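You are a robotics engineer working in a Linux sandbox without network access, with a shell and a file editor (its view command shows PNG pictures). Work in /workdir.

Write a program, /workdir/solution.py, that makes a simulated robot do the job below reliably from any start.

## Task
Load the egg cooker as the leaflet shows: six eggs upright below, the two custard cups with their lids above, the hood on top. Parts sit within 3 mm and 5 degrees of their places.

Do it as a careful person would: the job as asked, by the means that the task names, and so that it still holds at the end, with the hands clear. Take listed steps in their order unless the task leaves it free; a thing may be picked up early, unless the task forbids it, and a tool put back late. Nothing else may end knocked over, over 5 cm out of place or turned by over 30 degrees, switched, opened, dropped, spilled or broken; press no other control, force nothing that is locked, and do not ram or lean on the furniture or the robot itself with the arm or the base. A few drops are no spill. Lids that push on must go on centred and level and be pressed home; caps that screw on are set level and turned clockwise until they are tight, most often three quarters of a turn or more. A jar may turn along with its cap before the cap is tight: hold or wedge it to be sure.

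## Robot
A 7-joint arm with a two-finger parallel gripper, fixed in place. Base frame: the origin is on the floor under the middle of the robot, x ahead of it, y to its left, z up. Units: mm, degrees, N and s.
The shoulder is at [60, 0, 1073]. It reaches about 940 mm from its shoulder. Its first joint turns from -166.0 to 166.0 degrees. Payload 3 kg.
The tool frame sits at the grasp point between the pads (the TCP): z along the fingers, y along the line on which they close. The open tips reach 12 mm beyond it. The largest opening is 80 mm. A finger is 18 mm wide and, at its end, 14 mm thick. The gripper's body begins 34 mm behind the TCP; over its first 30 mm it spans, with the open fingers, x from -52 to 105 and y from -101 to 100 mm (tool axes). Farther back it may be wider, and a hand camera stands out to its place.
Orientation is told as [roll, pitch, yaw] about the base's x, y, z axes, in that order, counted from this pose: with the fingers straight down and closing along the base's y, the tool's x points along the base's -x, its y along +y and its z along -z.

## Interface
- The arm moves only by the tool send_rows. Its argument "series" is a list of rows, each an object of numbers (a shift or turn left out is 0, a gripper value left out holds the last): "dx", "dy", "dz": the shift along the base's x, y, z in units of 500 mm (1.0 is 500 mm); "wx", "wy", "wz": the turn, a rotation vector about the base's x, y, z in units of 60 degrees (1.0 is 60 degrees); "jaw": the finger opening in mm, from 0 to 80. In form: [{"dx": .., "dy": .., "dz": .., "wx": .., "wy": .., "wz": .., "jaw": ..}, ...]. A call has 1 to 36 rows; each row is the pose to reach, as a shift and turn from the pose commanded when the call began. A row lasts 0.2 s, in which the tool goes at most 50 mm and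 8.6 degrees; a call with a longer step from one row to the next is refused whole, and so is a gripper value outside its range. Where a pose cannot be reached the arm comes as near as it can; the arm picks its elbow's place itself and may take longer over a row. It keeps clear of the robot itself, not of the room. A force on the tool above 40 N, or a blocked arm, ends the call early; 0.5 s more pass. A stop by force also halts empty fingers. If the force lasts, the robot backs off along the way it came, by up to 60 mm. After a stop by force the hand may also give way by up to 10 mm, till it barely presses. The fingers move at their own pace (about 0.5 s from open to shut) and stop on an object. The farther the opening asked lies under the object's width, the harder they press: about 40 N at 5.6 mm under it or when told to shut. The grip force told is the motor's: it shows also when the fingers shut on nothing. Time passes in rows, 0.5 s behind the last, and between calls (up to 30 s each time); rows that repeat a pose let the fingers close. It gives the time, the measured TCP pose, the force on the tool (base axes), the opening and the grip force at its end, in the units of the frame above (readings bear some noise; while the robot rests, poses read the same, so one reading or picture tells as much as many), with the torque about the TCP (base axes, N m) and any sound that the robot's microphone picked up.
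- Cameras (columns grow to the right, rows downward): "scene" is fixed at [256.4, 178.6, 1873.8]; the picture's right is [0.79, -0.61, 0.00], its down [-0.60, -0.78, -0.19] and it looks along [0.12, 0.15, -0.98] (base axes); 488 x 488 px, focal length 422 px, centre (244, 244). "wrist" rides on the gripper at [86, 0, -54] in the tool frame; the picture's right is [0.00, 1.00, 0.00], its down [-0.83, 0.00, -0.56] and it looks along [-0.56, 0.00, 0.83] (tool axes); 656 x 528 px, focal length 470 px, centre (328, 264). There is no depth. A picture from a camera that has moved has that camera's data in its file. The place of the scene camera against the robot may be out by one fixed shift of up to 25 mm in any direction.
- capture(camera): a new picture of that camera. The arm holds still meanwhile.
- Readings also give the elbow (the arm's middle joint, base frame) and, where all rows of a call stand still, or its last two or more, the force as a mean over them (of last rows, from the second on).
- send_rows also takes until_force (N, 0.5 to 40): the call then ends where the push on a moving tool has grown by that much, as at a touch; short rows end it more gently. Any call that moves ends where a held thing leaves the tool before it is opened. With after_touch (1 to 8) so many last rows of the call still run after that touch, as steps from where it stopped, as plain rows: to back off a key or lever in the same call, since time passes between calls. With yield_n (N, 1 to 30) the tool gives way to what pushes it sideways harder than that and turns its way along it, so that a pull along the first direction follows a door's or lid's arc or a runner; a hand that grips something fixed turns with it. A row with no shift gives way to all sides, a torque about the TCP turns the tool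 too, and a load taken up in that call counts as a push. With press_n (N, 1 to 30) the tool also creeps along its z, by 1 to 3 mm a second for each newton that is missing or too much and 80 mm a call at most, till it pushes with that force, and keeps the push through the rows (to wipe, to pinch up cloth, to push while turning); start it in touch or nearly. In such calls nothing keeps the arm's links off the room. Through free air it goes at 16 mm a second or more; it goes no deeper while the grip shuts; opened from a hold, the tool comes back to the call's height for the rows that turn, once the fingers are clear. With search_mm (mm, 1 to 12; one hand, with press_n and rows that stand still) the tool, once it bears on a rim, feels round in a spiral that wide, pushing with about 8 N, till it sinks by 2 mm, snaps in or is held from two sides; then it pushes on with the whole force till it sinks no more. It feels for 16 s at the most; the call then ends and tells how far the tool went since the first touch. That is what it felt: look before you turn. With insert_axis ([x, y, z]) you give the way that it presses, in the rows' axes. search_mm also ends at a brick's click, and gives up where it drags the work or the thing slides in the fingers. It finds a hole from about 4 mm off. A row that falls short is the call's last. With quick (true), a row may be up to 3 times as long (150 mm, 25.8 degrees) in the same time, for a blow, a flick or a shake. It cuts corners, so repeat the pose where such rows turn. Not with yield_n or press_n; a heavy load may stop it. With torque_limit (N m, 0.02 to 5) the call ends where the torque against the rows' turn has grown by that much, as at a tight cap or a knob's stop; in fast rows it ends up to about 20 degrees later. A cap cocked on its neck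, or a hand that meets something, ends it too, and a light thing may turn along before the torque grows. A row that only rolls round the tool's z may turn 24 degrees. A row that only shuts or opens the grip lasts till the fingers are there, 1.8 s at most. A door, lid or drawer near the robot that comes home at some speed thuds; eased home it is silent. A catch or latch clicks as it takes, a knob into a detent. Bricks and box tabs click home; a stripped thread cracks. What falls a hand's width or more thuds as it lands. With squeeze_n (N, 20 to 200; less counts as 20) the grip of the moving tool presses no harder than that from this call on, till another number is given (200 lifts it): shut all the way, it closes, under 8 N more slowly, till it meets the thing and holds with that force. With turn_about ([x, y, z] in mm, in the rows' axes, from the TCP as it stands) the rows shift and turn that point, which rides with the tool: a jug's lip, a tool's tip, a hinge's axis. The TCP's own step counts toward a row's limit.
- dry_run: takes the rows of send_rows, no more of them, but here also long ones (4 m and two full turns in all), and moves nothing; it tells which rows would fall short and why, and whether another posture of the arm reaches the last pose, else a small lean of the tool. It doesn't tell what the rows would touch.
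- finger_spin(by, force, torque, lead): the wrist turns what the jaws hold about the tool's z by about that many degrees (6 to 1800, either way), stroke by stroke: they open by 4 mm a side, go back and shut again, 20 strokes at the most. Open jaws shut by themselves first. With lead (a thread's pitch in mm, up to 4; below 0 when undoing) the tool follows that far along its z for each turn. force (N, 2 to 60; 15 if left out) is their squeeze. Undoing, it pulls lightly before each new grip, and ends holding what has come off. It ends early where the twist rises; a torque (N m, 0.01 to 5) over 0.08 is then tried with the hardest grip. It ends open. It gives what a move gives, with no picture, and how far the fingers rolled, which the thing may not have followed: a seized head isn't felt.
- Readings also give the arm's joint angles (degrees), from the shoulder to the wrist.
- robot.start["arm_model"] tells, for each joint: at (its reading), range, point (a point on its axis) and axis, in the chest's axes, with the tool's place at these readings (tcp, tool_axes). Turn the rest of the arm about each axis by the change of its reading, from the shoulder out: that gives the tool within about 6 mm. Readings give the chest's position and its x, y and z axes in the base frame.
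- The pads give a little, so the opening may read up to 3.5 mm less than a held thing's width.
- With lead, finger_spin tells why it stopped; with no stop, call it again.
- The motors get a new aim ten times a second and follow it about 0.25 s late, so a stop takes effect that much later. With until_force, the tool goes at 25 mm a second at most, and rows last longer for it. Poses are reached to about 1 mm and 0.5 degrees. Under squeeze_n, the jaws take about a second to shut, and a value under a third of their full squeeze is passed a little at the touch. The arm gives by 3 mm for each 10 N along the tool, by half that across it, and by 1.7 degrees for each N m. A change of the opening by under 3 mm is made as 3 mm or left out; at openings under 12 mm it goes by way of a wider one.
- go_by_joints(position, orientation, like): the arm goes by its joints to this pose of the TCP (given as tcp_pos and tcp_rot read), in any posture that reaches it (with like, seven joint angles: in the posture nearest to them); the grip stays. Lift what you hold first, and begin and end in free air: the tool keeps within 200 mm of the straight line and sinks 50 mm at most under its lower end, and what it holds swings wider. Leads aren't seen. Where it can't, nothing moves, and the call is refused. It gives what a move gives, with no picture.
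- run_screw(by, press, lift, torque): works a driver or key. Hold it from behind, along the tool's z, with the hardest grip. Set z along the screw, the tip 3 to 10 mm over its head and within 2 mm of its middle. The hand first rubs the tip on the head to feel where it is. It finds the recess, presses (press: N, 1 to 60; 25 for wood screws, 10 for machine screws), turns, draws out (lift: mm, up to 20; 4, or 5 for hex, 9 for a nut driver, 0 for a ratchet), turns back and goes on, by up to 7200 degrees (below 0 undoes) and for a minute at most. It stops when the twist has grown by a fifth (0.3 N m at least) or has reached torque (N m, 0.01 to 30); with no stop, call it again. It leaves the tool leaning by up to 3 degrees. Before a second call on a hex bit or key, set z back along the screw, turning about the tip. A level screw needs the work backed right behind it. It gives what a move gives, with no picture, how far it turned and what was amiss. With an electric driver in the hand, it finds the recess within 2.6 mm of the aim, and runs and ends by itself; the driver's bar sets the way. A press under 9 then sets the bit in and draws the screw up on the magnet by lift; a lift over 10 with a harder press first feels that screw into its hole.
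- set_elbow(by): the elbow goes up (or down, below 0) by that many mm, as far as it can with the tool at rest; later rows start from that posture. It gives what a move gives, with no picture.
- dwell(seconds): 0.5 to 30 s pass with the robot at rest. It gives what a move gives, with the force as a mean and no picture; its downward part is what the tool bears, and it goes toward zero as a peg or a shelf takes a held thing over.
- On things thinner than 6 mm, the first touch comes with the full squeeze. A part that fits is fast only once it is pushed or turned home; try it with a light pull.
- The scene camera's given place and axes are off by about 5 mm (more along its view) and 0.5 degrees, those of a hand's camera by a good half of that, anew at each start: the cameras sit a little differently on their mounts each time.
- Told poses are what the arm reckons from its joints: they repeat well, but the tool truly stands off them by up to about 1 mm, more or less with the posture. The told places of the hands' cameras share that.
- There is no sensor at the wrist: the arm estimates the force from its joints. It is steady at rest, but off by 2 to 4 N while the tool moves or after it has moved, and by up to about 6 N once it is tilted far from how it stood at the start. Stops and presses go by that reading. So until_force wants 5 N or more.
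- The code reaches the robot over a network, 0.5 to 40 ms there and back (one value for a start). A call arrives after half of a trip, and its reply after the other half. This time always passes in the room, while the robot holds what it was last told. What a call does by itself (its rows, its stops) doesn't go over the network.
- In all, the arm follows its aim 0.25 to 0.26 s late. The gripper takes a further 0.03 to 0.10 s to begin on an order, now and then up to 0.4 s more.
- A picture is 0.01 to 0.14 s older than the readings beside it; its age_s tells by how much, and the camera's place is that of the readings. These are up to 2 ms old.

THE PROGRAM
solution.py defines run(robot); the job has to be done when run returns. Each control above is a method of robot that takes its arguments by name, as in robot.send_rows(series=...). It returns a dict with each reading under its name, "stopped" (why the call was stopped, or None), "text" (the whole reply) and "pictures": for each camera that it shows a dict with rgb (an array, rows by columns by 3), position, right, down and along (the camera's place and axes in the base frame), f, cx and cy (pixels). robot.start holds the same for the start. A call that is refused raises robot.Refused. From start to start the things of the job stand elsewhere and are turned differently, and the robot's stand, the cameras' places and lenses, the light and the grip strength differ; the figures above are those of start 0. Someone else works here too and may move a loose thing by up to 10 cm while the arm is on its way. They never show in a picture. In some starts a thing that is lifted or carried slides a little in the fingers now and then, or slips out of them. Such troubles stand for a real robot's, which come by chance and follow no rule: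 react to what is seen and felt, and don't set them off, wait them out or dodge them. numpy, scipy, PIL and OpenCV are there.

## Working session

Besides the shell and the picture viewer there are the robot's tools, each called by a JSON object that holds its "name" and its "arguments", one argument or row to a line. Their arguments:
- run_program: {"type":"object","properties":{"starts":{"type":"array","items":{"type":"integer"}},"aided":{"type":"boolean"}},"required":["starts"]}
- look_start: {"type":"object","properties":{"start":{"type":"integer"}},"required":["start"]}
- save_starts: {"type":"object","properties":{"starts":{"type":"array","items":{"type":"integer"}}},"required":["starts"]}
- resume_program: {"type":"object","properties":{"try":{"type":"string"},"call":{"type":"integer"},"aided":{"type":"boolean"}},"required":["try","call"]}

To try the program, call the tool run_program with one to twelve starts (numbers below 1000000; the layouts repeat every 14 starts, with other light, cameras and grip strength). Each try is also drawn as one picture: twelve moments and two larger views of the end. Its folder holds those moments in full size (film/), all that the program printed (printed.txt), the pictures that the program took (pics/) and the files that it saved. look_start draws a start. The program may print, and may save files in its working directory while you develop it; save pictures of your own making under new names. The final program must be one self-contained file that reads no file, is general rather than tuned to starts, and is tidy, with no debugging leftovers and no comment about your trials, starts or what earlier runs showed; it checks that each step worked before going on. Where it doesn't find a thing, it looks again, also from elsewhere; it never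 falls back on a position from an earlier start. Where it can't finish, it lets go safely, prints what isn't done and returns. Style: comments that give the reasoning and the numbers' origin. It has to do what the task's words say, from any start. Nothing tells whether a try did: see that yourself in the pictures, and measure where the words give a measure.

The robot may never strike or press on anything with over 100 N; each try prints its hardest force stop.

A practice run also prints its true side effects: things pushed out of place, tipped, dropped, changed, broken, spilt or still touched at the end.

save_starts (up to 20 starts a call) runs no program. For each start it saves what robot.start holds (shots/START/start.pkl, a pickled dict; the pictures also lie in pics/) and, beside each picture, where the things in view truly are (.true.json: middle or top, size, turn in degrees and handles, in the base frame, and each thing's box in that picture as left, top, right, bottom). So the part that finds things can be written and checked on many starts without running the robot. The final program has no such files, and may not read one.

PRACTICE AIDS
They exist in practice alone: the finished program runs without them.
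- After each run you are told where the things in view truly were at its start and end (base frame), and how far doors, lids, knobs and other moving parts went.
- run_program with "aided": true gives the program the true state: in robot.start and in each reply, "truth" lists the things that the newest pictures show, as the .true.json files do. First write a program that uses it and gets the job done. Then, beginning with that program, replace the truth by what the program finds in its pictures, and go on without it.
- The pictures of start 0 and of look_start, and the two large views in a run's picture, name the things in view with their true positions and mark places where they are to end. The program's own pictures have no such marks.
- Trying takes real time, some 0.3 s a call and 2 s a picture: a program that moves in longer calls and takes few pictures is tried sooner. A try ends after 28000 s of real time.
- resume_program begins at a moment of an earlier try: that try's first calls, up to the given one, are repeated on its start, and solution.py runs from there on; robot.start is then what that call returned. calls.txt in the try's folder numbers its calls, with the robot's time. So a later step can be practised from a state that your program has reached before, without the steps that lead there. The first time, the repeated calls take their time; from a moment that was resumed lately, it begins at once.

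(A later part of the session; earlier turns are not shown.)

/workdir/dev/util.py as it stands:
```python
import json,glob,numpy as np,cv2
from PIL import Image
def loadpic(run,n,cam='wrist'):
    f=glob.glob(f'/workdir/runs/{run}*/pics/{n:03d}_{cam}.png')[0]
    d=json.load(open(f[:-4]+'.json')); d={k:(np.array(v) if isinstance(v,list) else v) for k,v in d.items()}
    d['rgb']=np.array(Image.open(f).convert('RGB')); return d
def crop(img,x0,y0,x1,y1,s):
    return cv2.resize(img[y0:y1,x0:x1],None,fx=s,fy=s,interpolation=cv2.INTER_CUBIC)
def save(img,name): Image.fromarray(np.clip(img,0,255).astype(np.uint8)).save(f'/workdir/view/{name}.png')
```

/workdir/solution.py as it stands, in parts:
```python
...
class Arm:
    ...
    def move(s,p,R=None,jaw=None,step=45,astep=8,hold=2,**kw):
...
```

View /workdir/view/a.png

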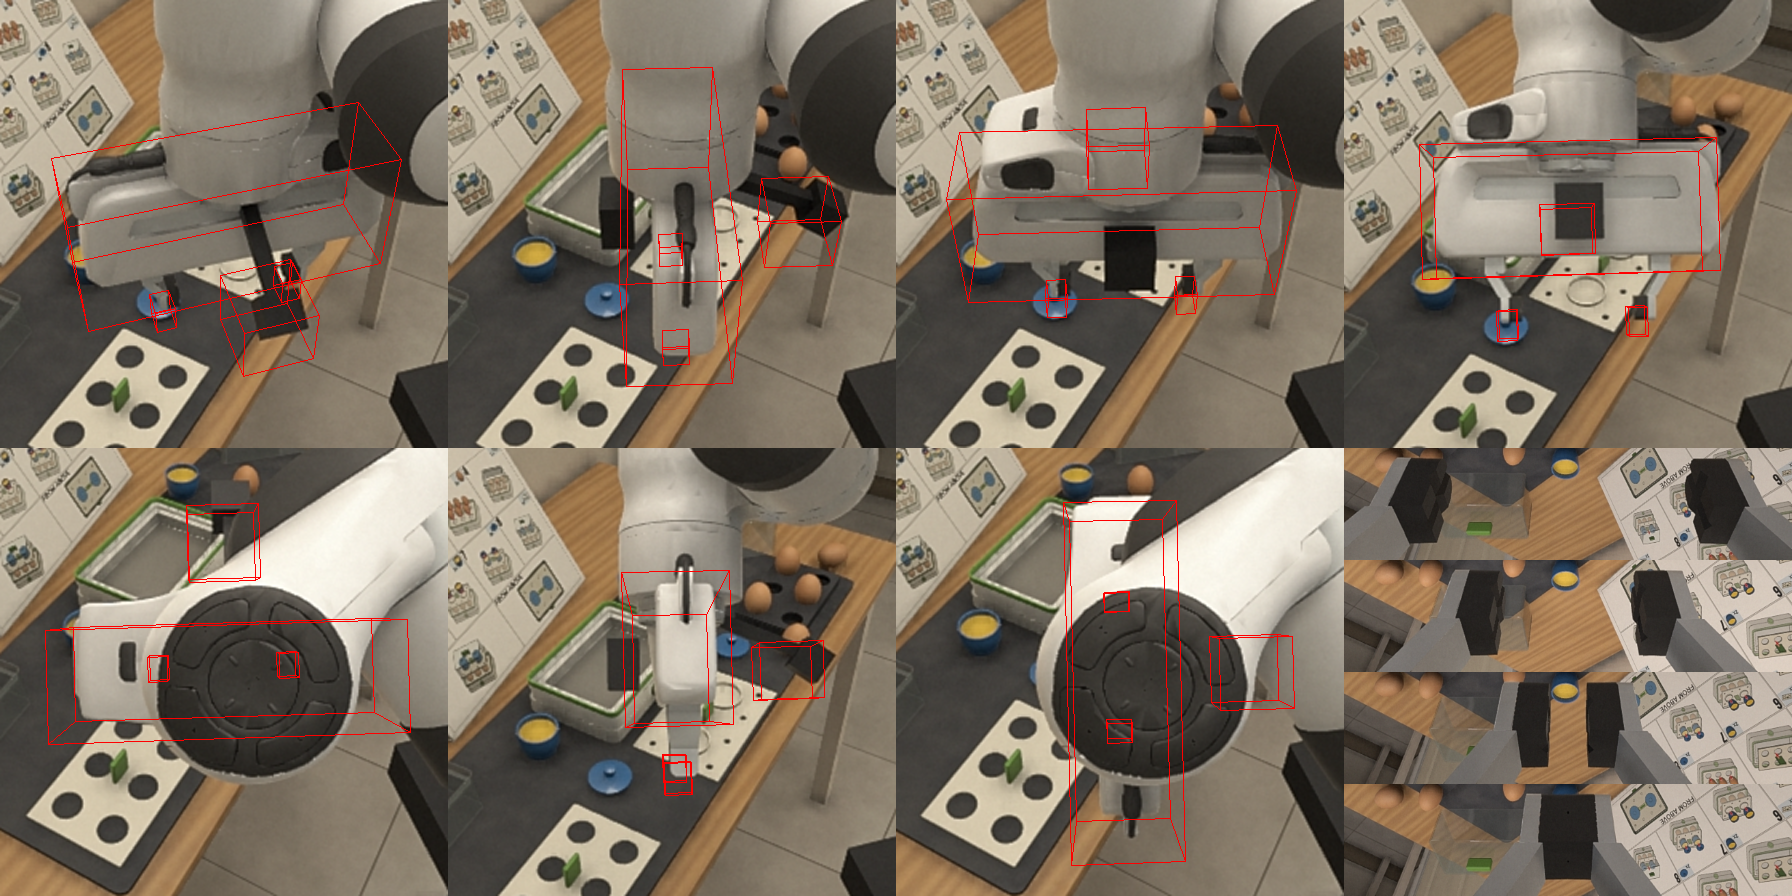

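```bash
mkdir -p /workdir/src; cd /workdir; cat > src/p1_base.py <<'E'
"""Loads the egg cooker in the leaflet's order: rack, six eggs, collar, shelf, two cups, two lids, hood.

Everything is found with the hand camera, by fitting the parts' outlines to its pictures.  Each part
is looked at just before it is gripped, measured again in the fingers just before it is set down,
and checked in its place afterwards.  Lengths are in mm and angles in degrees.
"""
import itertools
from dataclasses import dataclass, field
from functools import cached_property

import cv2
import numpy as np
from scipy.optimize import least_squares
from scipy.spatial.transform import Rotation


class Trouble(Exception):
    """A step went wrong; the caller looks again and tries anew."""


# ----------------------------------------------------------------------------------------------
# Poses (4 x 4 matrices)
# ----------------------------------------------------------------------------------------------

UP = np.array([0.0, 0.0, 1.0])
FINGERS_DOWN = np.diag([-1.0, 1.0, -1.0])  # the tool's axes at roll = pitch = yaw = 0


def pose(place=(0, 0, 0), axes=np.eye(3)):
    frame = np.eye(4)
    frame[:3, :3], frame[:3, 3] = axes, place
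    return frame


def spin(vector):
    """The rotation matrix of a rotation vector."""
    return cv2.Rodrigues(np.radians(np.array(vector, float)))[0]


def spin_of(axes):
    return Rotation.from_matrix(axes).as_rotvec(degrees=True)


def flat(x=0.0, y=0.0, z=0.0, yaw=0.0):
    return pose((x, y, z), spin((0, 0, yaw)))


def raised(frame, by):
    return flat(z=by) @ frame


def apply(frame, points):
    return np.asarray(points, float) @ frame[:3, :3].T + frame[:3, 3]


def inverse(frame):
    return pose(-frame[:3, 3] @ frame[:3, :3], frame[:3, :3].T)


def unit(vectors):
    return vectors / np.maximum(np.linalg.norm(vectors, axis=-1, keepdims=True), 1e-9)


def distance(a, b):
    return float(np.linalg.norm(a[:3, 3] - b[:3, 3]))


def angle(a, b):
    return float(np.degrees(np.arccos(np.clip(a @ b, -1, 1))))


def tilt(frame):
    return angle(frame[:3, 2], UP)


def heading(vector):
    return float(np.degrees(np.arctan2(vector[1], vector[0])))


def wrap(degrees, period=360.0):
    return (degrees + period / 2) % period - period / 2


def swing(a, b):
    """The shortest rotation that takes direction a to direction b."""
    return spin(unit(np.cross(a, b)) * angle(a, b))


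def tool_at(place, yaw, pitch=0.0):
    """A tool pose.  The camera looks toward `yaw`; a positive pitch lifts the camera's side."""
    return pose(place, spin((0, 0, yaw)) @ spin((0, pitch, 0)) @ FINGERS_DOWN)


def stance_of(tool):
    """A tool pose as [x, y, z, yaw, lean about x, lean about y], with the lean in the yawed frame.

    Paths are straight in these six numbers, so what is upright at both ends stays upright between.
    """
    turn = tool[:3, :3] @ FINGERS_DOWN
    lean = swing(UP, turn[:, 2])
    level = lean.T @ turn
    return np.r_[tool[:3, 3], heading(level[:, 0]), (spin_of(lean) @ level)[:2]]


def pose_of(stance):
    return pose(stance[:3], spin((0, 0, stance[3])) @ spin((stance[4], stance[5], 0)) @ FINGERS_DOWN)


E
cat > src/p5_arm.py <<'E'
# ----------------------------------------------------------------------------------------------
# The arm
# ----------------------------------------------------------------------------------------------

class Kinematics:
    """The arm's joints, from the model that the robot gives, to foresee what is in reach."""

    JOINT_MARGIN = 6.0  # the robot's own choice of elbow differs a little from the one made here
    FULL_STRETCH = 713.0  # shoulder to wrist; the links add up to 719, where the arm locks straight

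    def __init__(self, start):
        model = start["arm_model"]
        chest = pose(start["chest position"], np.array(start["chest axes"]).T)
        self.zero = np.array(model["at"])
        self.low, self.high = np.array(model["range"]).T
        self.points = apply(chest, model["point"])
        self.axes = unit(np.array(model["axis"]) @ chest[:3, :3].T)
        self.tool = chest @ pose(model["tcp"], spin(spin_of(np.array(model["tool_axes"]).T)))
        self.shoulder = self.points[0]

    def forward(self, joints):
        """The tool's pose, and a point and the direction of each joint's axis."""
        frame, points, axes = np.eye(4), [], []
        for point, axis, turn in zip(self.points, self.axes, joints - self.zero):
            points.append(apply(frame, point))
            axes.append(frame[:3, :3] @ axis)
            rotation = spin(axis * turn)
            frame = frame @ pose(point - rotation @ point, rotation)
        return frame @ self.tool, np.array(points), np.array(axes)

    def may_reach(self, tool):
        """A quick test: the wrist lies 207 mm behind the TCP and up to 88 mm beside that line."""
        offset = apply(tool, (0, 0, -207)) - self.shoulder
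        along = offset @ tool[:3, 2]
        return np.hypot(along, np.sqrt(offset @ offset - along ** 2) - 88) < self.FULL_STRETCH

    def step(self, joints, goal):
        """The joints that reach a pose close by with the least motion, or None."""
        lever = 300.0  # weighs a turn (in radians) against a shift
        for _ in range(12):
            tool, points, axes = self.forward(joints)
            turn = cv2.Rodrigues(goal[:3, :3] @ tool[:3, :3].T)[0].ravel()
            miss = np.r_[goal[:3, 3] - tool[:3, 3], lever * turn]
            if np.linalg.norm(miss) < 1.0:
                inside = np.minimum(joints - self.low, self.high - joints).min() > self.JOINT_MARGIN
                return joints if inside else None
            jacobian = np.hstack([np.cross(axes, tool[:3, 3] - points), lever * axes]).T
            damped = jacobian @ jacobian.T + 8.0 ** 2 * np.eye(6)
            joints = joints + np.degrees(jacobian.T @ np.linalg.solve(damped, miss))
        return None

    def follow(self, joints, stances):
        """The joints at the end of a path, or None where it leaves the arm's range."""
        for tool in sample_path(stances, 70.0, 15.0):
            joints = self.step(joints, tool) if self.may_reach(tool) else None
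            if joints is None:
                return None
        return joints


def leg_length(a, b, step, turn):
    return max(np.linalg.norm((b - a)[:3]) / step, np.linalg.norm((b - a)[3:]) / turn)


def sample_path(stances, step, turn):
    for a, b in zip(stances, stances[1:]):
        count = max(1, int(np.ceil(leg_length(a, b, step, turn))))
        for share in np.arange(1, count + 1) / count:
            yield pose_of(a + share * (b - a))


E
cat > dev/k1.py <<'E'
import re,pickle,time
exec(open('/workdir/src/p1_base.py').read()+open('/workdir/src/p5_arm.py').read())
for run,st in (('004_start0',0),):
    s=pickle.load(open(f'/workdir/shots/{st}/start.pkl','rb')); K=Kinematics(s)
    q=np.array(s['joint angles']); prev=None; t0=time.time()
    for i,l in enumerate(open(f'/workdir/runs/{run}/printed.txt')):
        if not l.startswith('mv'): continue
        L=re.findall(r'\[([^\]]*)\]',l); p=np.array(eval(L[1])); r=eval(L[2]); qq=np.array(eval(L[4]))
        T=pose(p,Rotation.from_euler('xyz',r,degrees=True).as_matrix()@FINGERS_DOWN)
        F=K.forward(qq)[0]
        if prev is not None and np.abs(qq-q).max()>12:
            pq=K.follow(q,[stance_of(prev),stance_of(T)])
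            print(np.round(F[:3,3]-p,1),qq,None if pq is None else np.round(pq-qq,1))
        prev=T;q=qq
    print(time.time()-t0)
E
python3 dev/k1.py
```

```text
[-0.3 -0.4 -0.9] [83.2 30.4  7.4 92.9  0.3 80.8 10.5] [ 3.5 -0.2 -4.2 -0.2  1.8  0.2 -1.3]
[-0.3 -0.2 -0.4] [ 90.7   2.7   5.  142.6 -23.9  23.5  56.5] [ 0.4 -0.  -0.5  0.  -0.  -0.1 -0. ]
[-0.8 -0.4 -0.5] [ 70.7   8.   12.6 133.5  13.4  33.5 -67.9] [ 3.  -0.1 -3.  -0.1  0.8  0.1 -0.5]
[ 0.9  0.1 -0. ] [82.6 35.3 -6.2 82.7  3.9 61.6  0.6] [-0.8 -0.1  1.1  0.1 -0.7 -0.   0.4]
[-0.5 -0.2 -0.3] [ 76.9  26.5  -0.5 110.8   8.7  22.3 -16. ] [ 0.4 -0.  -0.4 -0.   0.5 -0.  -0.5]
[ 0.2 -0.   0. ] [104.7  40.  -23.7  88.    2.3  45.7  55.7] [ 0.  -0.   0.   0.  -0.2 -0.   0.2]
[-1.3  0.2  0.5] [86.9 36.5 -4.2 91.7  4.6 36.2 -4.5] [-0.3  0.   0.3 -0.  -0.2  0.   0.1]
[0.1 0.7 0.5] [70.8 47.8 -8.7 64.8  7.7 92.   1.9] [ 0.9  0.  -1.4  0.2  0.9 -0.  -0.4]
[-0.   0.2 -0. ] [ 62.   15.4   3.  127.   23.7  20.2 -46.2] [ 1.3 -0.  -1.3 -0.   0.8  0.1 -0.5]
[-0.  -0.2 -0.3] [ 76.9   3.5  -2.6 134.4   5.6  61.1  10.8] [ 6.   0.  -6.1 -0.   0.4  0.  -0.2]
[0.7 0.2 0. ] [ 79.9  16.8  -5.1 135.6   8.7  46.8   7.8] [-3.  -0.1  3.   0.1 -1.1 -0.1  0.9]
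[0.3 0.3 0.2] [ 78.9   3.5  -4.6 134.3   5.7  61.1  10.7] [ 1.5  0.  -1.5  0.   0.1  0.1 -0.1]
[-0.6 -0.  -0.4] [ 85.5 -18.  -11.5 167.1  11.5  16.8 -36.5] [ 2.  -0.2 -2.7  0.1 -2.3 -0.1  1.4]
[-0.   0.1 -0. ] [111.8   4.7 -26.1 158.8  73.7   6.1 -86.7] [-0.7 -0.   0.8  0.   0.1 -0.2 -0.1]
[ 0.5 -0.4 -0.5] [ 87.8 -18.  -14.6 167.1   8.8  16.6 -34.6] [ 1.6 -0.2 -2.   0.  -1.9  0.   1.3]
[ 0.7 -0.3 -0.6] [ 69.2  13.3 -17.2 121.6   7.1  74.9   2.9] [-5.6 -0.4  5.9  0.1 -1.2 -0.1  1. ]
[0.  0.4 0.1] [ 62.9 -22.1 -10.2 171.1 -21.8  16.1  28.1] None
[0.3 0.4 0.3] [ 52.1  -8.8  -2.3 170.5 -31.9   3.   36.5] None
[-0.5 -0.  -0.3] [ 62.2 -21.9  -9.2 171.2 -20.8  15.9  27.5] None
[-0.4 -0.4 -0.7] [ 54.1 -12.7   9.8 158.1 -14.9  30.6  76.6] None
[-0.2  0.3 -0.5] [49.9 36.7  1.2 79.3  2.2 93.2  5.4] [ 2.4 -0.1 -3.3  0.1  1.5  0.  -1. ]
[ 0.2 -0.4 -0.9] [ 59.7  11.6  -3.4 125.7   0.   42.2  56.5] [ 0.6 -0.1 -0.6 -0.   0.1  0.  -0.1]
[-0.2  0.3  0.2] [ 42.8   8.1   4.5 132.4   6.   35.3 -47.6] [ 1.8 -0.  -1.8  0.   0.4 -0.  -0.3]
[-0.7 -0.  -0.8] [ 52.4  18.3   8.6 117.7   2.2  40.5 -51.3] [-2.2  0.1  2.2 -0.1 -1.1  0.   0.6]
[-0.2 -0.5 -0.8] [ 42.2  11.8 -12.7 123.3   6.3  64.4   5.9] [-0.6 -0.1  0.6 -0.  -0.1  0.   0.1]
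[-0.1  0.3 -0.2] [ 40.2  25.9 -10.  124.3  10.3  49.6   2.6] [ 1.   0.1 -1.  -0.   0.6  0.1 -0.4]
[ 0.1 -0.6 -0.1] [ 40.5  11.7 -11.  123.3   5.9  64.3   6.1] [ 1.1  0.  -1.1  0.   0.2 -0.1 -0.2]
[-0.4  0.3 -0.4] [ 33.7  -8.2  -5.  160.  -27.    8.6  34.8] [-0.7 -0.   0.7  0.   0.2 -0.1 -0.1]
[-0.2  0.3  0. ] [  35.1   15.3  -13.8  143.8 -102.1   -2.7  105.2] [-2.5 -0.2  2.5  0.3  1.1  0.7 -1.5]
[ 0.6 -0.3  0.5] [ 35.1  -8.3  -6.7 159.9 -27.8   8.8  35.3] [ 3.8 -0.  -4.1 -0.1 -2.   0.2  1.5]
[0.7 0.2 0.7] [ 33.7  16.3   0.  130.  -10.9   8.   14.3] [ 1.6 -0.  -1.4  0.2  1.7 -0.1 -1.3]
[0.4 0.4 0.5] [ 19.1  14.9   3.5 118.   -0.9  36.4  -1.9] [-3.   0.   3.   0.1 -1.3 -0.1  0.8]
[-0.1  0.1 -0.1] [ 39.2  21.6 -10.2 116.8 -21.2  27.3  58. ] [-0.3 -0.   0.3 -0.  -0.2  0.1  0. ]
[-0.1  0.3 -0.3] [-13.6  25.5  30.  115.3   6.   28.1 -52.3] [ 0.3 -0.2 -0.4  0.   0.4 -0.  -0.3]
[-0.1  0.6 -0.5] [ 3.8 32.4  5.4 93.9 -3.7 53.2 10.6] [ 0.7 -0.1 -0.9  0.   0.5  0.  -0.3]
[0.4 0.  0.5] [-10.   29.   17.7 103.4  -1.7  41.1 -43.6] [-0.   0.   0.   0.1 -0.  -0.1  0. ]
[ 0.1 -0.7  0.2] [  3.6  10.7  13.1 123.3   1.8  59.9  15.6] [ 1.4 -0.  -1.4 -0.   0.4 -0.  -0.2]
0.11614346504211426
```

```bash
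cd /workdir; sed -i 's/JOINT_MARGIN = 6.0/JOINT_MARGIN = 4.0/' src/p5_arm.py; cat >> src/p5_arm.py <<'E'
class Arm:
    """Sends rows to the robot and keeps its last readings."""

    STEP, TURN = 45.0, 7.5  # per row; the interface allows 50 mm and 8.6 degrees
    ROWS = 35  # per call, which leaves one row to come to rest in

    def __init__(self, robot):
        self.robot = robot
        self.kinematics = Kinematics(robot.start)
        self.read(robot.start)

    def read(self, reply):
        turn = Rotation.from_euler("xyz", reply["tcp_rot"], degrees=True).as_matrix()
        self.tool = pose(reply["tcp_pos"], turn @ FINGERS_DOWN)
        self.joints = np.array(reply["joint angles"])
        self.gap = reply["finger_gap"]
        self.force = np.array(reply["force"])
        self.stopped = reply["stopped"]

    @property
    def stance(self):
        return stance_of(self.tool)

    def send(self, poses, **options):
        """One call through these poses.  Rows count from the measured pose, which also takes out
        the small lag that friction leaves after each move."""
        jaw = {"jaw": float(options.pop("jaw"))} if "jaw" in options else {}
        rows = []
        for goal in poses:
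            shift = (goal[:3, 3] - self.tool[:3, 3]) / 500
            turn = spin_of(goal[:3, :3] @ self.tool[:3, :3].T) / 60
            rows.append(dict(zip(("dx", "dy", "dz", "wx", "wy", "wz"), map(float, np.r_[shift, turn])), **jaw))
        self.read(self.robot.send_rows(series=rows, **options))

    def eased_legs(self, stances, pace):
        """The path as lists of row poses.  Each starts and ends gently, and turns by 90 degrees at
        most, so that the rows' rotation vectors stay well under half a turn."""
        for a, b in zip(stances, stances[1:]):
            length = leg_length(a, b, self.STEP * pace, self.TURN * pace)
            pieces = int(np.ceil(max(length / (self.ROWS - 4), np.linalg.norm((b - a)[3:]) / 90)))
            for piece in range(pieces):
                for count in itertools.count(1):
                    middles = np.arange(count) + 0.5
                    speeds = np.minimum(1, np.minimum(middles, count - middles) / 2.5)
                    if speeds.sum() >= length / pieces:
                        break
                shares = (piece + np.cumsum(speeds) / speeds.sum()) / pieces
                yield [pose_of(a + share * (b - a)) for share in shares]

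    def go(self, stances, pace=1.0, **options):
        """Moves through free air along a path that begins at the present stance."""
        calls = []
        for leg in self.eased_legs(stances, pace):
            turned = calls and np.linalg.norm(spin_of(leg[-1][:3, :3] @ calls[-1][0][:3, :3].T))
            if calls and len(calls[-1]) + len(leg) <= self.ROWS and turned < 100:
                calls[-1] += leg
            else:
                calls.append(leg)
        for poses in calls:
            self.send(poses + poses[-1:], **options)
            if self.stopped:
                raise Trouble(f"the arm was stopped: {self.stopped}")
            if distance(self.tool, poses[-1]) > 8:
                raise Trouble("the arm fell short of its aim")

    def line_to(self, goal):
        """The straight path to a pose close by."""
        start, end = self.stance, stance_of(goal)
        end[3] = start[3] + wrap(end[3] - start[3])
        return [start, end]

    def feel(self, goal, step, limit):
        """Creeps to a pose by `step` mm a row.  Tells whether it met `limit` newtons on the way."""
        poses = list(sample_path(self.line_to(goal), step, 1.5 * step))
        for first in range(0, len(poses), self.ROWS):
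            batch = poses[first:first + self.ROWS]
            self.send(batch + batch[-1:], until_force=limit)
            if self.stopped:
                return True
        return False

    def set_gap(self, gap, **options):
        self.send([self.tool] * 2, jaw=gap, **options)


E
cat > dev/exp_data.py <<'E'
import pickle
MOUNT=pose((86,0,-54),np.array([[0,1,0],[-.827,0,-.5623],[-.5623,0,.827]]).T)
def campose(target,dist,az,el):
    T=tool_at((0,0,0),az,el-55.8); C=T@MOUNT
    return pose(np.array(target)-dist*C[:3,2]-C[:3,3],T[:3,:3])
def run(robot):
    a=Arm(robot); K=a.kinematics; out=[]
    def goto(T,zs=960):
        s=a.stance; e=stance_of(T); e[3]=s[3]+wrap(e[3]-s[3]); z=max(s[2],e[2],zs)
        for d in (0,360,-360):
            e2=e.copy(); e2[3]+=d
            path=[s,np.r_[s[:2],z,s[3:]],np.r_[e2[:2],z,e2[3:]],e2]
            if K.follow(a.joints,path) is not None:
                a.go(path); return True
        return False
    def snap(tag):
        r=robot.capture(camera='wrist'); out.append(dict(tag=tag,pic=r['pictures']['wrist'],tool=a.tool,gap=a.gap,truth=r['truth']))
    for az in (-8,20,48,76,104):
        d=np.array([np.cos(np.radians(az)),np.sin(np.radians(az)),0])
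        if goto(campose(np.array([60,0,750])+625*d,550,az,79)): snap('fan')
        else: print('no fan',az)
    T={}
    for o in out:
        for t in o['truth']: T[(t['name'],tuple(t['centre']))]=t
    ck=[t for t in T.values() if t['name']=='egg cooker'][0]['centre']
    for az,el,d in ((45,80,280),(-45,60,270),(135,60,270),(200,70,260),(45,45,260)):
        if goto(campose(np.array(ck)+[-25,-25,10],d,az,el)): snap('cal')
    ts=sorted(T.values(),key=lambda t:heading(np.array(t['centre'])-[60,0,0])); n=0
    for t in ts:
        if t['name'] in('egg cooker','black work board'): continue
        if t['name']=='egg' and not t['tilt']:
            n+=1
            if n>1: continue
        az=heading(np.array(t['centre'])-[60,0,0]); big=t['size'][0]>100
        for views in ([(az+s,e,330 if big else 260) for e in (75,65,55,45) for s in (-25,0)],[(az+s,e,260 if big else 170) for e in (55,45,40) for s in (50,30,10)]):
            for az2,el,d in views:
                if goto(campose(t['centre'],d,az2,el),900): snap((t['name'],t['centre'])); break
    for o in out: o['pic']['rgb']=cv2.imencode('.png',o['pic']['rgb'])[1]
    pickle.dump(dict(out=out,things=list(T.values())),open('data.pkl','wb'))
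E
cat src/p1_base.py src/p5_arm.py dev/exp_data.py > solution.py
```

```text
(no output)
```

{"name": "run_program", "arguments": {
  "starts": [1,2,3,4,7,12,13],
  "aided": true
}}

```text
start 1: the program ran to its end; ended at 136 s after 67 calls; force stops 0; side effects: none; picture: runs/008_start1/film.png
truly, at the start (base frame, mm): egg rack middle [98.0, 515.0, 769.0], turned -45.0 degrees; egg middle [477.0, 84.0, 782.0], turned -45.0 degrees; egg middle [494.0, 202.0, 776.0], turned -71.0 degrees; egg middle [752.0, 20.0, 762.0], turned 31.0 degrees; egg middle [633.0, 94.0, 776.0], turned -163.0 degrees; egg middle [565.0, -4.0, 782.0], turned -45.0 degrees; egg middle [600.0, 166.0, 776.0], turned 42.0 degrees; steam collar middle [231.0, 684.0, 779.0], turned -131.0 degrees; cup shelf middle [310.0, 281.0, 766.0], turned -45.0 degrees; custard cup middle [264.0, 508.0, 768.0], turned -68.0 degrees; cup lid middle [174.0, 378.0, 761.0], turned 10.0 degrees; custard cup middle [547.0, 292.0, 768.0], turned -45.0 degrees; cup lid middle [402.0, 121.0, 761.0], turned -34.0 degrees; steam hood middle [743.0, 251.0, 793.0], turned -114.0 degrees
truly, at the end (base frame, mm): egg rack middle [98.0, 515.0, 769.0], turned -45.0 degrees; egg middle [477.0, 84.0, 782.0], turned -45.0 degrees; egg middle [494.0, 202.0, 776.0], turned -71.0 degrees; egg middle [752.0, 20.0, 762.0], turned 31.0 degrees; egg middle [633.0, 94.0, 776.0], turned -163.0 degrees; egg middle [600.0, 166.0, 776.0], turned 42.0 degrees; steam collar middle [231.0, 684.0, 779.0], turned -131.0 degrees; cup shelf middle [310.0, 281.0, 766.0], turned -45.0 degrees; custard cup middle [264.0, 508.0, 768.0], turned -68.0 degrees; cup lid middle [174.0, 378.0, 761.0], turned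 10.0 degrees; custard cup middle [547.0, 292.0, 768.0], turned -45.0 degrees; cup lid middle [402.0, 121.0, 761.0], turned -34.0 degrees; steam hood middle [743.0, 251.0, 793.0], turned -114.0 degrees; egg cooker middle [420.0, 392.0, 778.0], turned -45.0 degrees; black work board middle [380.0, 352.0, 752.0], turned -45.0 degrees

start 2: the program ran to its end; ended at 147 s after 71 calls; force stops 0; side effects: none; picture: runs/008_start2/film.png
truly, at the start (base frame, mm): egg rack middle [98.0, 515.0, 769.0], turned -45.0 degrees; egg middle [477.0, 84.0, 782.0], turned -45.0 degrees; egg middle [632.0, 301.0, 776.0], turned -136.0 degrees; egg middle [521.0, 40.0, 782.0], turned -45.0 degrees; egg middle [418.0, 111.0, 776.0], turned 140.0 degrees; egg middle [607.0, -123.0, 762.0], turned 80.0 degrees; egg middle [656.0, -60.0, 762.0], turned -121.0 degrees; steam collar middle [200.0, 726.0, 777.0], turned 154.0 degrees; cup shelf middle [310.0, 281.0, 766.0], turned -45.0 degrees; custard cup middle [350.0, 544.0, 768.0], turned 121.0 degrees; cup lid middle [200.0, 407.0, 761.0], turned -4.0 degrees; custard cup middle [547.0, 292.0, 768.0], turned -45.0 degrees; cup lid middle [494.0, 221.0, 761.0], turned 105.0 degrees; steam hood middle [713.0, 158.0, 793.0], turned 121.0 degrees; black work board middle [380.0, 352.0, 752.0], turned -45.0 degrees; egg cooker middle [420.0, 392.0, 778.0], turned -45.0 degrees
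truly, at the end (base frame, mm): egg rack middle [98.0, 515.0, 769.0], turned -45.0 degrees; egg middle [477.0, 84.0, 782.0], turned -45.0 degrees; egg middle [632.0, 301.0, 776.0], turned -136.0 degrees; egg middle [521.0, 40.0, 782.0], turned -45.0 degrees; egg middle [418.0, 111.0, 776.0], turned 140.0 degrees; egg middle [607.0, -123.0, 762.0], turned 80.0 degrees; egg middle [656.0, -60.0, 762.0], turned -121.0 degrees; steam collar middle [200.0, 726.0, 777.0], turned 154.0 degrees; cup shelf middle [310.0, 281.0, 766.0], turned -45.0 degrees; custard cup middle [350.0, 544.0, 768.0], turned 121.0 degrees; cup lid middle [200.0, 407.0, 761.0], turned -4.0 degrees; custard cup middle [547.0, 292.0, 768.0], turned -45.0 degrees; cup lid middle [494.0, 221.0, 761.0], turned 105.0 degrees; steam hood middle [713.0, 158.0, 793.0], turned 121.0 degrees; egg cooker middle [420.0, 392.0, 778.0], turned -45.0 degrees; black work board middle [380.0, 352.0, 752.0], turned -45.0 degrees

start 3: the program crashed; ended at 15 s after 10 calls; force stops 0; side effects: none; picture: runs/008_start3/film.png
truly, at the start (base frame, mm): egg rack middle [168.0, 646.0, 769.0], turned 131.0 degrees; egg middle [750.0, -40.0, 762.0], turned 84.0 degrees; egg middle [663.0, 199.0, 782.0], turned -45.0 degrees; egg middle [663.0, 111.0, 782.0], turned -45.0 degrees; egg middle [500.0, 207.0, 776.0], turned -147.0 degrees; egg middle [706.0, 67.0, 782.0], turned -45.0 degrees; egg middle [853.0, 61.0, 761.0], turned -168.0 degrees; steam collar middle [351.0, 747.0, 779.0], turned -54.0 degrees; cup shelf middle [451.0, 352.0, 766.0], turned -45.0 degrees; custard cup middle [462.0, 589.0, 768.0], turned -45.0 degrees; cup lid middle [255.0, 444.0, 760.0], turned -92.0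 degrees; custard cup middle [688.0, 363.0, 768.0], turned -45.0 degrees; cup lid middle [609.0, 260.0, 761.0], turned 20.0 degrees; steam hood middle [869.0, 243.0, 793.0], turned 68.0 degrees; black work board middle [522.0, 423.0, 752.0], turned -45.0 degrees; egg cooker middle [561.0, 462.0, 778.0], turned -45.0 degrees
truly, at the end (base frame, mm): egg rack middle [168.0, 646.0, 769.0], turned 131.0 degrees; egg middle [750.0, -40.0, 762.0], turned 84.0 degrees; egg middle [663.0, 199.0, 782.0], turned -45.0 degrees; egg middle [663.0, 111.0, 782.0], turned -45.0 degrees; egg middle [500.0, 207.0, 776.0], turned -147.0 degrees; egg middle [706.0, 67.0, 782.0], turned -45.0 degrees; egg middle [853.0, 61.0, 761.0], turned -168.0 degrees; steam collar middle [351.0, 747.0, 779.0], turned -54.0 degrees; cup shelf middle [451.0, 352.0, 766.0], turned -45.0 degrees; custard cup middle [462.0, 589.0, 768.0], turned -45.0 degrees; cup lid middle [255.0, 444.0, 760.0], turned -92.0 degrees; custard cup middle [688.0, 363.0, 768.0], turned -45.0 degrees; cup lid middle [609.0, 260.0, 761.0], turned 20.0 degrees; steam hood middle [869.0, 243.0, 793.0], turned 68.0 degrees
Traceback (most recent call last):
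  File "solution.py", line 289, in run
    ck=[t for t in T.values() if t['name']=='egg cooker'][0]['centre']
       ~~~~~~~~~~~~~~~~~~~~~~~~~~~~~~~~~~~~~~~~~~~~~~~~~~^^^
IndexError: list index out of range

start 4: the program ran to its end; ended at 128 s after 63 calls; force stops 0; side effects: none; picture: runs/008_start4/film.png
truly, at the start (base frame, mm): egg rack middle [204.0, 550.0, 769.0], turned -45.0 degrees; egg middle [741.0, -25.0, 762.0], turned 178.0 degrees; egg middle [627.0, 163.0, 782.0], turned -45.0 degrees; egg middle [627.0, 76.0, 782.0], turned -45.0 degrees; egg middle [695.0, 243.0, 776.0], turned -125.0 degrees; egg middle [518.0, 141.0, 776.0], turned 113.0 degrees; egg middle [715.0, 76.0, 782.0], turned -45.0 degrees; steam collar middle [319.0, 757.0, 778.0], turned -43.0 degrees; cup shelf middle [416.0, 317.0, 766.0], turned -45.0 degrees; custard cup middle [426.0, 554.0, 768.0], turned -45.0 degrees; cup lid middle [344.0, 474.0, 761.0], turned -55.0 degrees; custard cup middle [732.0, 343.0, 768.0], turned 140.0 degrees; cup lid middle [557.0, 232.0, 761.0], turned -45.0 degrees; steam hood middle [858.0, 161.0, 792.0], turned 92.0 degrees; black work board middle [486.0, 387.0, 752.0], turned -45.0 degrees; egg cooker middle [526.0, 427.0, 778.0], turned -45.0 degrees
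truly, at the end (base frame, mm): egg rack middle [204.0, 550.0, 769.0], turned -45.0 degrees; egg middle [518.0, 141.0, 776.0], turned 113.0 degrees; steam collar middle [319.0, 757.0, 778.0], turned -43.0 degrees; cup shelf middle [416.0, 317.0, 766.0], turned -45.0 degrees; custard cup middle [426.0, 554.0, 768.0], turned -45.0 degrees; cup lid middle [344.0, 474.0, 761.0], turned -55.0 degrees; steam hood middle [858.0, 161.0, 792.0], turned 92.0 degrees; black work board middle [486.0, 387.0, 752.0], turned -45.0 degrees; egg cooker middle [526.0, 427.0, 778.0], turned -45.0 degrees

start 7: the program ran to its end; ended at 138 s after 66 calls; force stops 0; side effects: none; picture: runs/008_start7/film.png
truly, at the start (base frame, mm): egg rack middle [133.0, 479.0, 769.0], turned -45.0 degrees; egg middle [652.0, 190.0, 776.0], turned -12.0 degrees; egg middle [669.0, -116.0, 762.0], turned 55.0 degrees; egg middle [556.0, 5.0, 781.0], turned -45.0 degrees; egg middle [600.0, 49.0, 781.0], turned -45.0 degrees; egg middle [600.0, -39.0, 781.0], turned -45.0 degrees; egg middle [644.0, 5.0, 781.0], turned -45.0 degrees; steam collar middle [238.0, 660.0, 779.0], turned 5.0 degrees; cup shelf middle [345.0, 246.0, 766.0], turned -45.0 degrees; custard cup middle [402.0, 525.0, 768.0], turned 156.0 degrees; cup lid middle [295.0, 432.0, 761.0], turned -147.0 degrees; custard cup middle [545.0, 197.0, 768.0], turned 49.0 degrees; cup lid middle [426.0, 106.0, 761.0], turned 26.0 degrees; steam hood middle [780.0, 138.0, 792.0], turned -138.0 degrees; black work board middle [416.0, 317.0, 752.0], turned -45.0 degrees
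truly, at the end (base frame, mm): egg rack middle [133.0, 479.0, 769.0], turned -45.0 degrees; egg middle [652.0, 190.0, 776.0], turned -12.0 degrees; egg middle [669.0, -116.0, 762.0], turned 55.0 degrees; egg middle [556.0, 5.0, 782.0], turned -45.0 degrees; egg middle [600.0, 49.0, 782.0], turned -45.0 degrees; egg middle [600.0, -39.0, 782.0], turned -45.0 degrees; egg middle [644.0, 5.0, 782.0], turned -45.0 degrees; steam collar middle [238.0, 660.0, 779.0], turned 6.0 degrees; cup shelf middle [345.0, 246.0, 766.0], turned -45.0 degrees; custard cup middle [402.0, 525.0, 768.0], turned 157.0 degrees; cup lid middle [295.0, 432.0, 761.0], turned -147.0 degrees; steam hood middle [780.0, 138.0, 792.0], turned -138.0 degrees; black work board middle [416.0, 317.0, 752.0], turned -45.0 degrees; egg cooker middle [455.0, 356.0, 778.0], turned -45.0 degrees

start 12: the program ran to its end; ended at 139 s after 67 calls; force stops 0; side effects: none; picture: runs/008_start12/film.png
truly, at the start (base frame, mm): egg rack middle [133.0, 621.0, 769.0], turned -45.0 degrees; egg middle [513.0, 190.0, 781.0], turned -45.0 degrees; egg middle [699.0, 39.0, 761.0], turned 4.0 degrees; egg middle [683.0, 355.0, 776.0], turned 157.0 degrees; egg middle [600.0, 190.0, 781.0], turned -45.0 degrees; egg middle [728.0, 79.0, 762.0], turned 49.0 degrees; egg middle [644.0, 146.0, 781.0], turned -45.0 degrees; steam collar middle [256.0, 802.0, 779.0], turned -165.0 degrees; cup shelf middle [345.0, 387.0, 766.0], turned -45.0 degrees; custard cup middle [332.0, 596.0, 768.0], turned -110.0 degrees; cup lid middle [262.0, 548.0, 761.0], turned 45.0 degrees; custard cup middle [619.0, 429.0, 768.0], turned 103.0 degrees; cup lid middle [486.0, 290.0, 761.0], turned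 149.0 degrees; steam hood middle [757.0, 215.0, 793.0], turned 124.0 degrees
truly, at the end (base frame, mm): egg rack middle [133.0, 621.0, 769.0], turned -45.0 degrees; egg middle [513.0, 190.0, 781.0], turned -45.0 degrees; egg middle [699.0, 39.0, 761.0], turned 4.0 degrees; egg middle [683.0, 355.0, 776.0], turned 157.0 degrees; egg middle [600.0, 190.0, 781.0], turned -45.0 degrees; egg middle [728.0, 79.0, 762.0], turned 49.0 degrees; egg middle [644.0, 146.0, 781.0], turned -45.0 degrees; steam collar middle [256.0, 802.0, 779.0], turned -165.0 degrees; cup shelf middle [345.0, 387.0, 766.0], turned -45.0 degrees; custard cup middle [332.0, 596.0, 768.0], turned -110.0 degrees; cup lid middle [262.0, 548.0, 761.0], turned 45.0 degrees; custard cup middle [619.0, 429.0, 768.0], turned 103.0 degrees; cup lid middle [486.0, 290.0, 761.0], turned 149.0 degrees; steam hood middle [757.0, 215.0, 793.0], turned 124.0 degrees; black work board middle [416.0, 458.0, 752.0], turned -45.0 degrees; egg cooker middle [455.0, 498.0, 778.0], turned -45.0 degrees

start 13: the program crashed; ended at 15 s after 10 calls; force stops 0; side effects: none; picture: runs/008_start13/film.png
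truly, at the start (base frame, mm): egg rack middle [129.0, 757.0, 769.0], turned -41.0 degrees; egg middle [725.0, 155.0, 776.0], turned -104.0 degrees; egg middle [495.0, 303.0, 776.0], turned -173.0 degrees; egg middle [605.0, 419.0, 776.0], turned -44.0 degrees; egg middle [671.0, 261.0, 782.0], turned -45.0 degrees; egg middle [689.0, 344.0, 776.0], turned 91.0 degrees; egg middle [770.0, 250.0, 776.0], turned 126.0 degrees; steam collar middle [324.0, 812.0, 779.0], turned -45.0 degrees; cup shelf middle [402.0, 449.0, 766.0], turned 140.0 degrees; custard cup middle [426.0, 695.0, 768.0], turned -45.0 degrees; cup lid middle [346.0, 630.0, 761.0], turned -50.0 degrees; custard cup middle [653.0, 469.0, 768.0], turned -45.0 degrees; cup lid middle [557.0, 373.0, 761.0], turned -45.0 degrees; steam hood middle [832.0, 430.0, 793.0], turned -123.0 degrees
truly, at the end (base frame, mm): egg rack middle [129.0, 757.0, 769.0], turned -41.0 degrees; egg middle [725.0, 155.0, 776.0], turned -104.0 degrees; egg middle [495.0, 303.0, 776.0], turned -173.0 degrees; egg middle [605.0, 419.0, 776.0], turned -44.0 degrees; egg middle [671.0, 261.0, 782.0], turned -45.0 degrees; egg middle [689.0, 344.0, 776.0], turned 91.0 degrees; egg middle [770.0, 250.0, 776.0], turned 126.0 degrees; steam collar middle [324.0, 812.0, 779.0], turned -45.0 degrees; cup shelf middle [402.0, 449.0, 766.0], turned 140.0 degrees; custard cup middle [426.0, 695.0, 768.0], turned -45.0 degrees; cup lid middle [346.0, 630.0, 761.0], turned -50.0 degrees; custard cup middle [653.0, 469.0, 768.0], turned -45.0 degrees; cup lid middle [557.0, 373.0, 761.0], turned -45.0 degrees; steam hood middle [832.0, 430.0, 793.0], turned -123.0 degrees
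Traceback (most recent call last):
  File "solution.py", line 289, in run
    ck=[t for t in T.values() if t['name']=='egg cooker'][0]['centre']
       ~~~~~~~~~~~~~~~~~~~~~~~~~~~~~~~~~~~~~~~~~~~~~~~~~~^^^
IndexError: list index out of range
```

```bash
cd /workdir; ls runs; df -h /workdir | tail -1; du -sh runs
```

```text
002_start1
003_start0
004_start0
005_start1
006_start4
007_start4
008_start1
008_start12
008_start13
008_start2
008_start3
008_start4
008_start7
/dev/vda        252G  1.6G   80G   2% /
217M	runs
```

```bash
cd /workdir; cat >> dev/util.py <<'E'
import pickle
def dataset(pattern='0[01][89]_*'):
    D={}
    for f in sorted(glob.glob(f'/workdir/runs/{pattern}/data.pkl')):
        d=pickle.load(open(f,'rb'))
        for o in d['out']: o['pic']['rgb']=cv2.imdecode(o['pic']['rgb'],1)
        D[int(f.split('start')[1].split('/')[0])]=d
    return D
def grid(ims,cols,s=1.):
    ims=[cv2.resize(np.ascontiguousarray(i),None,fx=s,fy=s,interpolation=cv2.INTER_AREA if s<1 else cv2.INTER_CUBIC) for i in ims]
    ims=[np.dstack([i]*3) if i.ndim==2 else i for i in ims]
    while len(ims)%cols: ims.append(ims[0]*0)
    return np.vstack([np.hstack(ims[i:i+cols]) for i in range(0,len(ims),cols)])
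E
python3 - <<'E'
import sys; sys.path.insert(0,'/workdir/dev')
from util import *
D=dataset('008_*')
save(grid([o['pic']['rgb'][::-1,::-1] for s in (1,2,4,12) for o in D[s]['out'][:5][::-1]],5,.6),'a')
E
```

```text
(no output)
```

View /workdir/view/a.png

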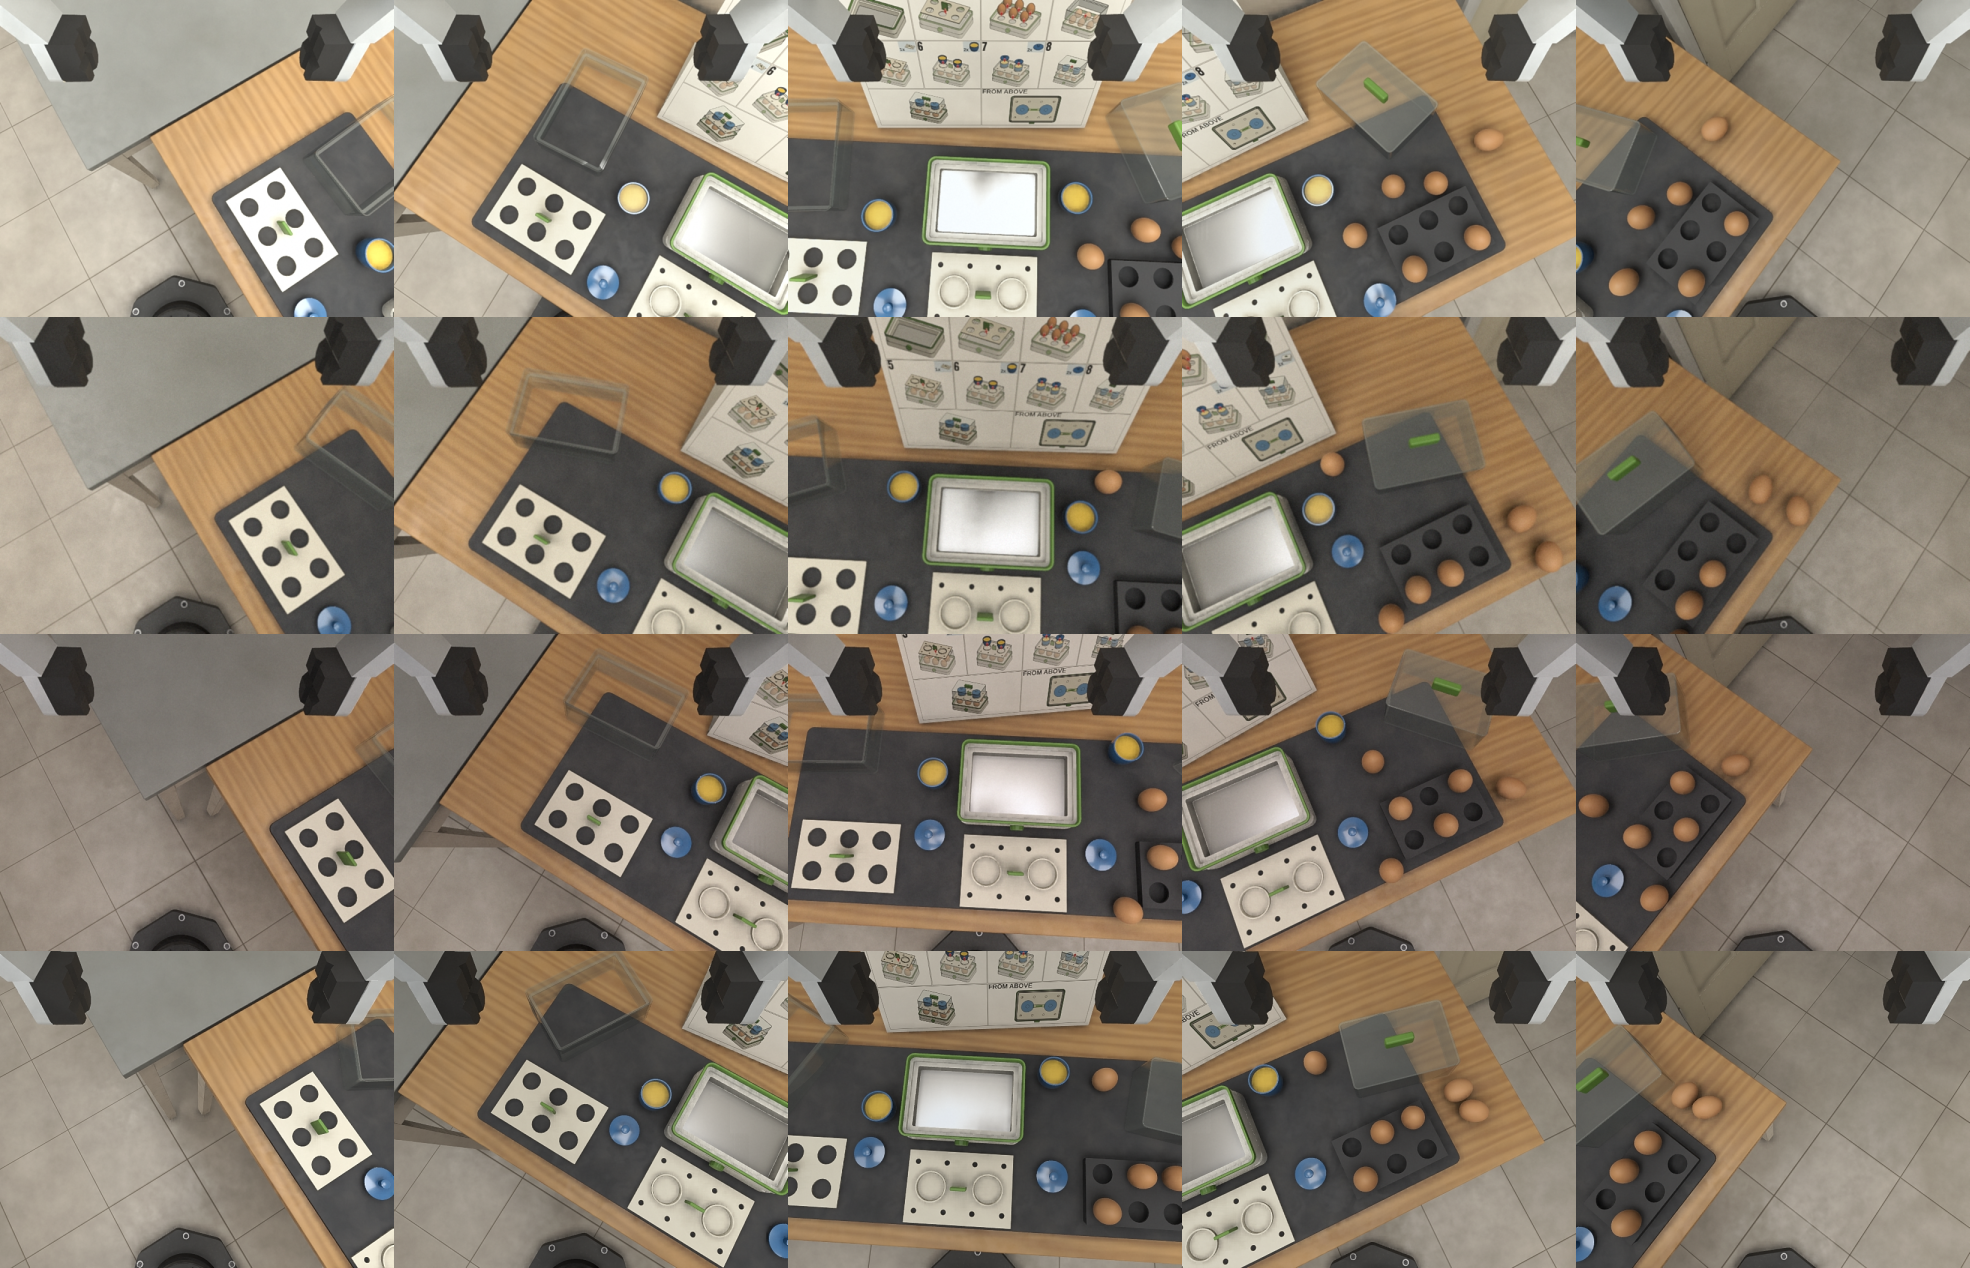

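```bash
cd /workdir; cat >> dev/util.py <<'E'
COOKER={0:(420,462),1:(420,392),2:(420,392),3:(561,462),4:(526,427),5:(561,462),6:(491,392),7:(455,356),8:(455,498),9:(491,533),10:(420,533),11:(455,427),12:(455,498),13:(526,569)}
def layout(s): return [t for t in json.load(open(f'/workdir/shots/{s%14}/pics/000_scene.true.json'))['things'] if t['name'] not in('egg cooker','black work board')]
E
cat > dev/c1.py <<'E'
import sys; sys.path.insert(0,'/workdir/dev')
from util import *
exec(open('/workdir/src/p1_base.py').read())
D=dataset()
for s,d in D.items():
    ck=flat(*COOKER[s%14],748,-45)@flat(0,4); S={}
    pts=[('board',apply(ck,(-140,-40,0))),('board',apply(ck,(0,-100,0))),('wood',apply(ck,(0,-250,-8))),('wood',apply(ck,(-500,-100,-8))),('wood',apply(ck,(540,60,-8)))]
    for t in layout(s):
        F=flat(*t['centre'][:2],748,t['yaw'])
        if t['name']=='egg': pts.append(('egg',np.array(t['centre'])))
        if t['name']=='egg rack': pts+=[('plate',apply(F,(31,50,4))),('plate',apply(F,(-31,-50,4)))]
        if t['name']=='steam hood': pts.append(('green',apply(F,(0,0,85))))
        if t['name']=='custard cup': pts.append(('custard',apply(F,(0,0,32))))
        if t['name']=='cup lid': pts+=[('blue',apply(F,(18,0,9))),('blue',apply(F,(-18,0,9)))]
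    for o in d['out']:
        p=o['pic']; L=np.log(cv2.blur(p['rgb'].astype(np.float32),(5,5))+2)
        for n,P in pts:
            q=(P-p['position'])@np.c_[p['right'],p['down'],p['along']]; u,v=(q[:2]/q[2]*p['f']+[328,264]).astype(int)
            if q[2]>0 and 0<u<656 and 0<v<380 and p['along'][2]<-.9:
                l=L[v,u]; S.setdefault(n,[]).append((np.exp(l[1]),l[0]-l[2],l[1]-l[0]+.42*(l[0]-l[2])))
    print(s,' '.join(f"{n} {np.median(v,0)[0]:.0f} w{np.median(v,0)[1]:.2f} h{np.median(v,0)[2]:.3f}({np.subtract(*np.percentile(np.array(v)[:,2],[85,15])):.3f})" for n,v in sorted(S.items())))
E
sed -i "s/^    ck=\[t for.*/    cs=[t['centre'] for t in T.values() if t['name']=='egg cooker']; sh=[t['centre'] for t in T.values() if t['name']=='cup shelf'][0]; ck=cs[0] if cs else np.array(sh)+[110,110,12]/; s/^    for az in (-8,20,48,76,104):/    for az,rad,dist,el in [(a,530,520,84) if i%2==0 else (a,760,560,68) for i,a in enumerate(range(-8,105,14))]:/; s/+625\*d,550,az,79/+rad*d,dist,az,el/" dev/exp_data.py; cat src/p1_base.py src/p5_arm.py dev/exp_data.py > solution.py; python3 dev/c1.py
```

```text
1 blue 143 w-0.53 h0.078(0.087) board 90 w0.06 h0.018(0.026) custard 222 w0.85 h0.252(0.085) egg 165 w0.59 h-0.014(0.006) green 173 w0.40 h0.432(0.021) plate 243 w0.09 h0.025(0.019) wood 162 w0.61 h0.027(0.016)
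12 blue 116 w-0.52 h0.054(0.102) board 90 w0.13 h0.021(0.069) custard 172 w1.00 h0.248(0.054) egg 137 w0.63 h-0.022(0.007) green 138 w0.39 h0.444(0.042) plate 199 w0.13 h0.022(0.003) wood 135 w0.60 h0.021(0.017)
2 blue 113 w-0.57 h0.076(0.109) board 81 w0.11 h0.021(0.031) custard 169 w1.05 h0.256(0.040) egg 124 w0.70 h-0.018(0.012) green 139 w0.45 h0.482(0.019) plate 218 w0.16 h0.022(0.003) wood 132 w0.65 h0.020(0.013)
4 blue 108 w-0.50 h0.040(0.117) board 129 w0.15 h0.001(0.247) custard 160 w1.07 h0.231(0.029) egg 129 w0.65 h-0.039(0.010) plate 196 w0.16 h0.001(0.004) wood 120 w0.64 h-0.007(0.011)
7 blue 118 w-0.44 h0.073(0.101) board 81 w0.22 h0.032(0.161) custard 165 w1.12 h0.263(0.082) egg 121 w0.75 h-0.006(0.013) green 117 w0.57 h0.510(0.015) plate 210 w0.23 h0.033(0.005) wood 123 w0.71 h0.027(0.011)
```

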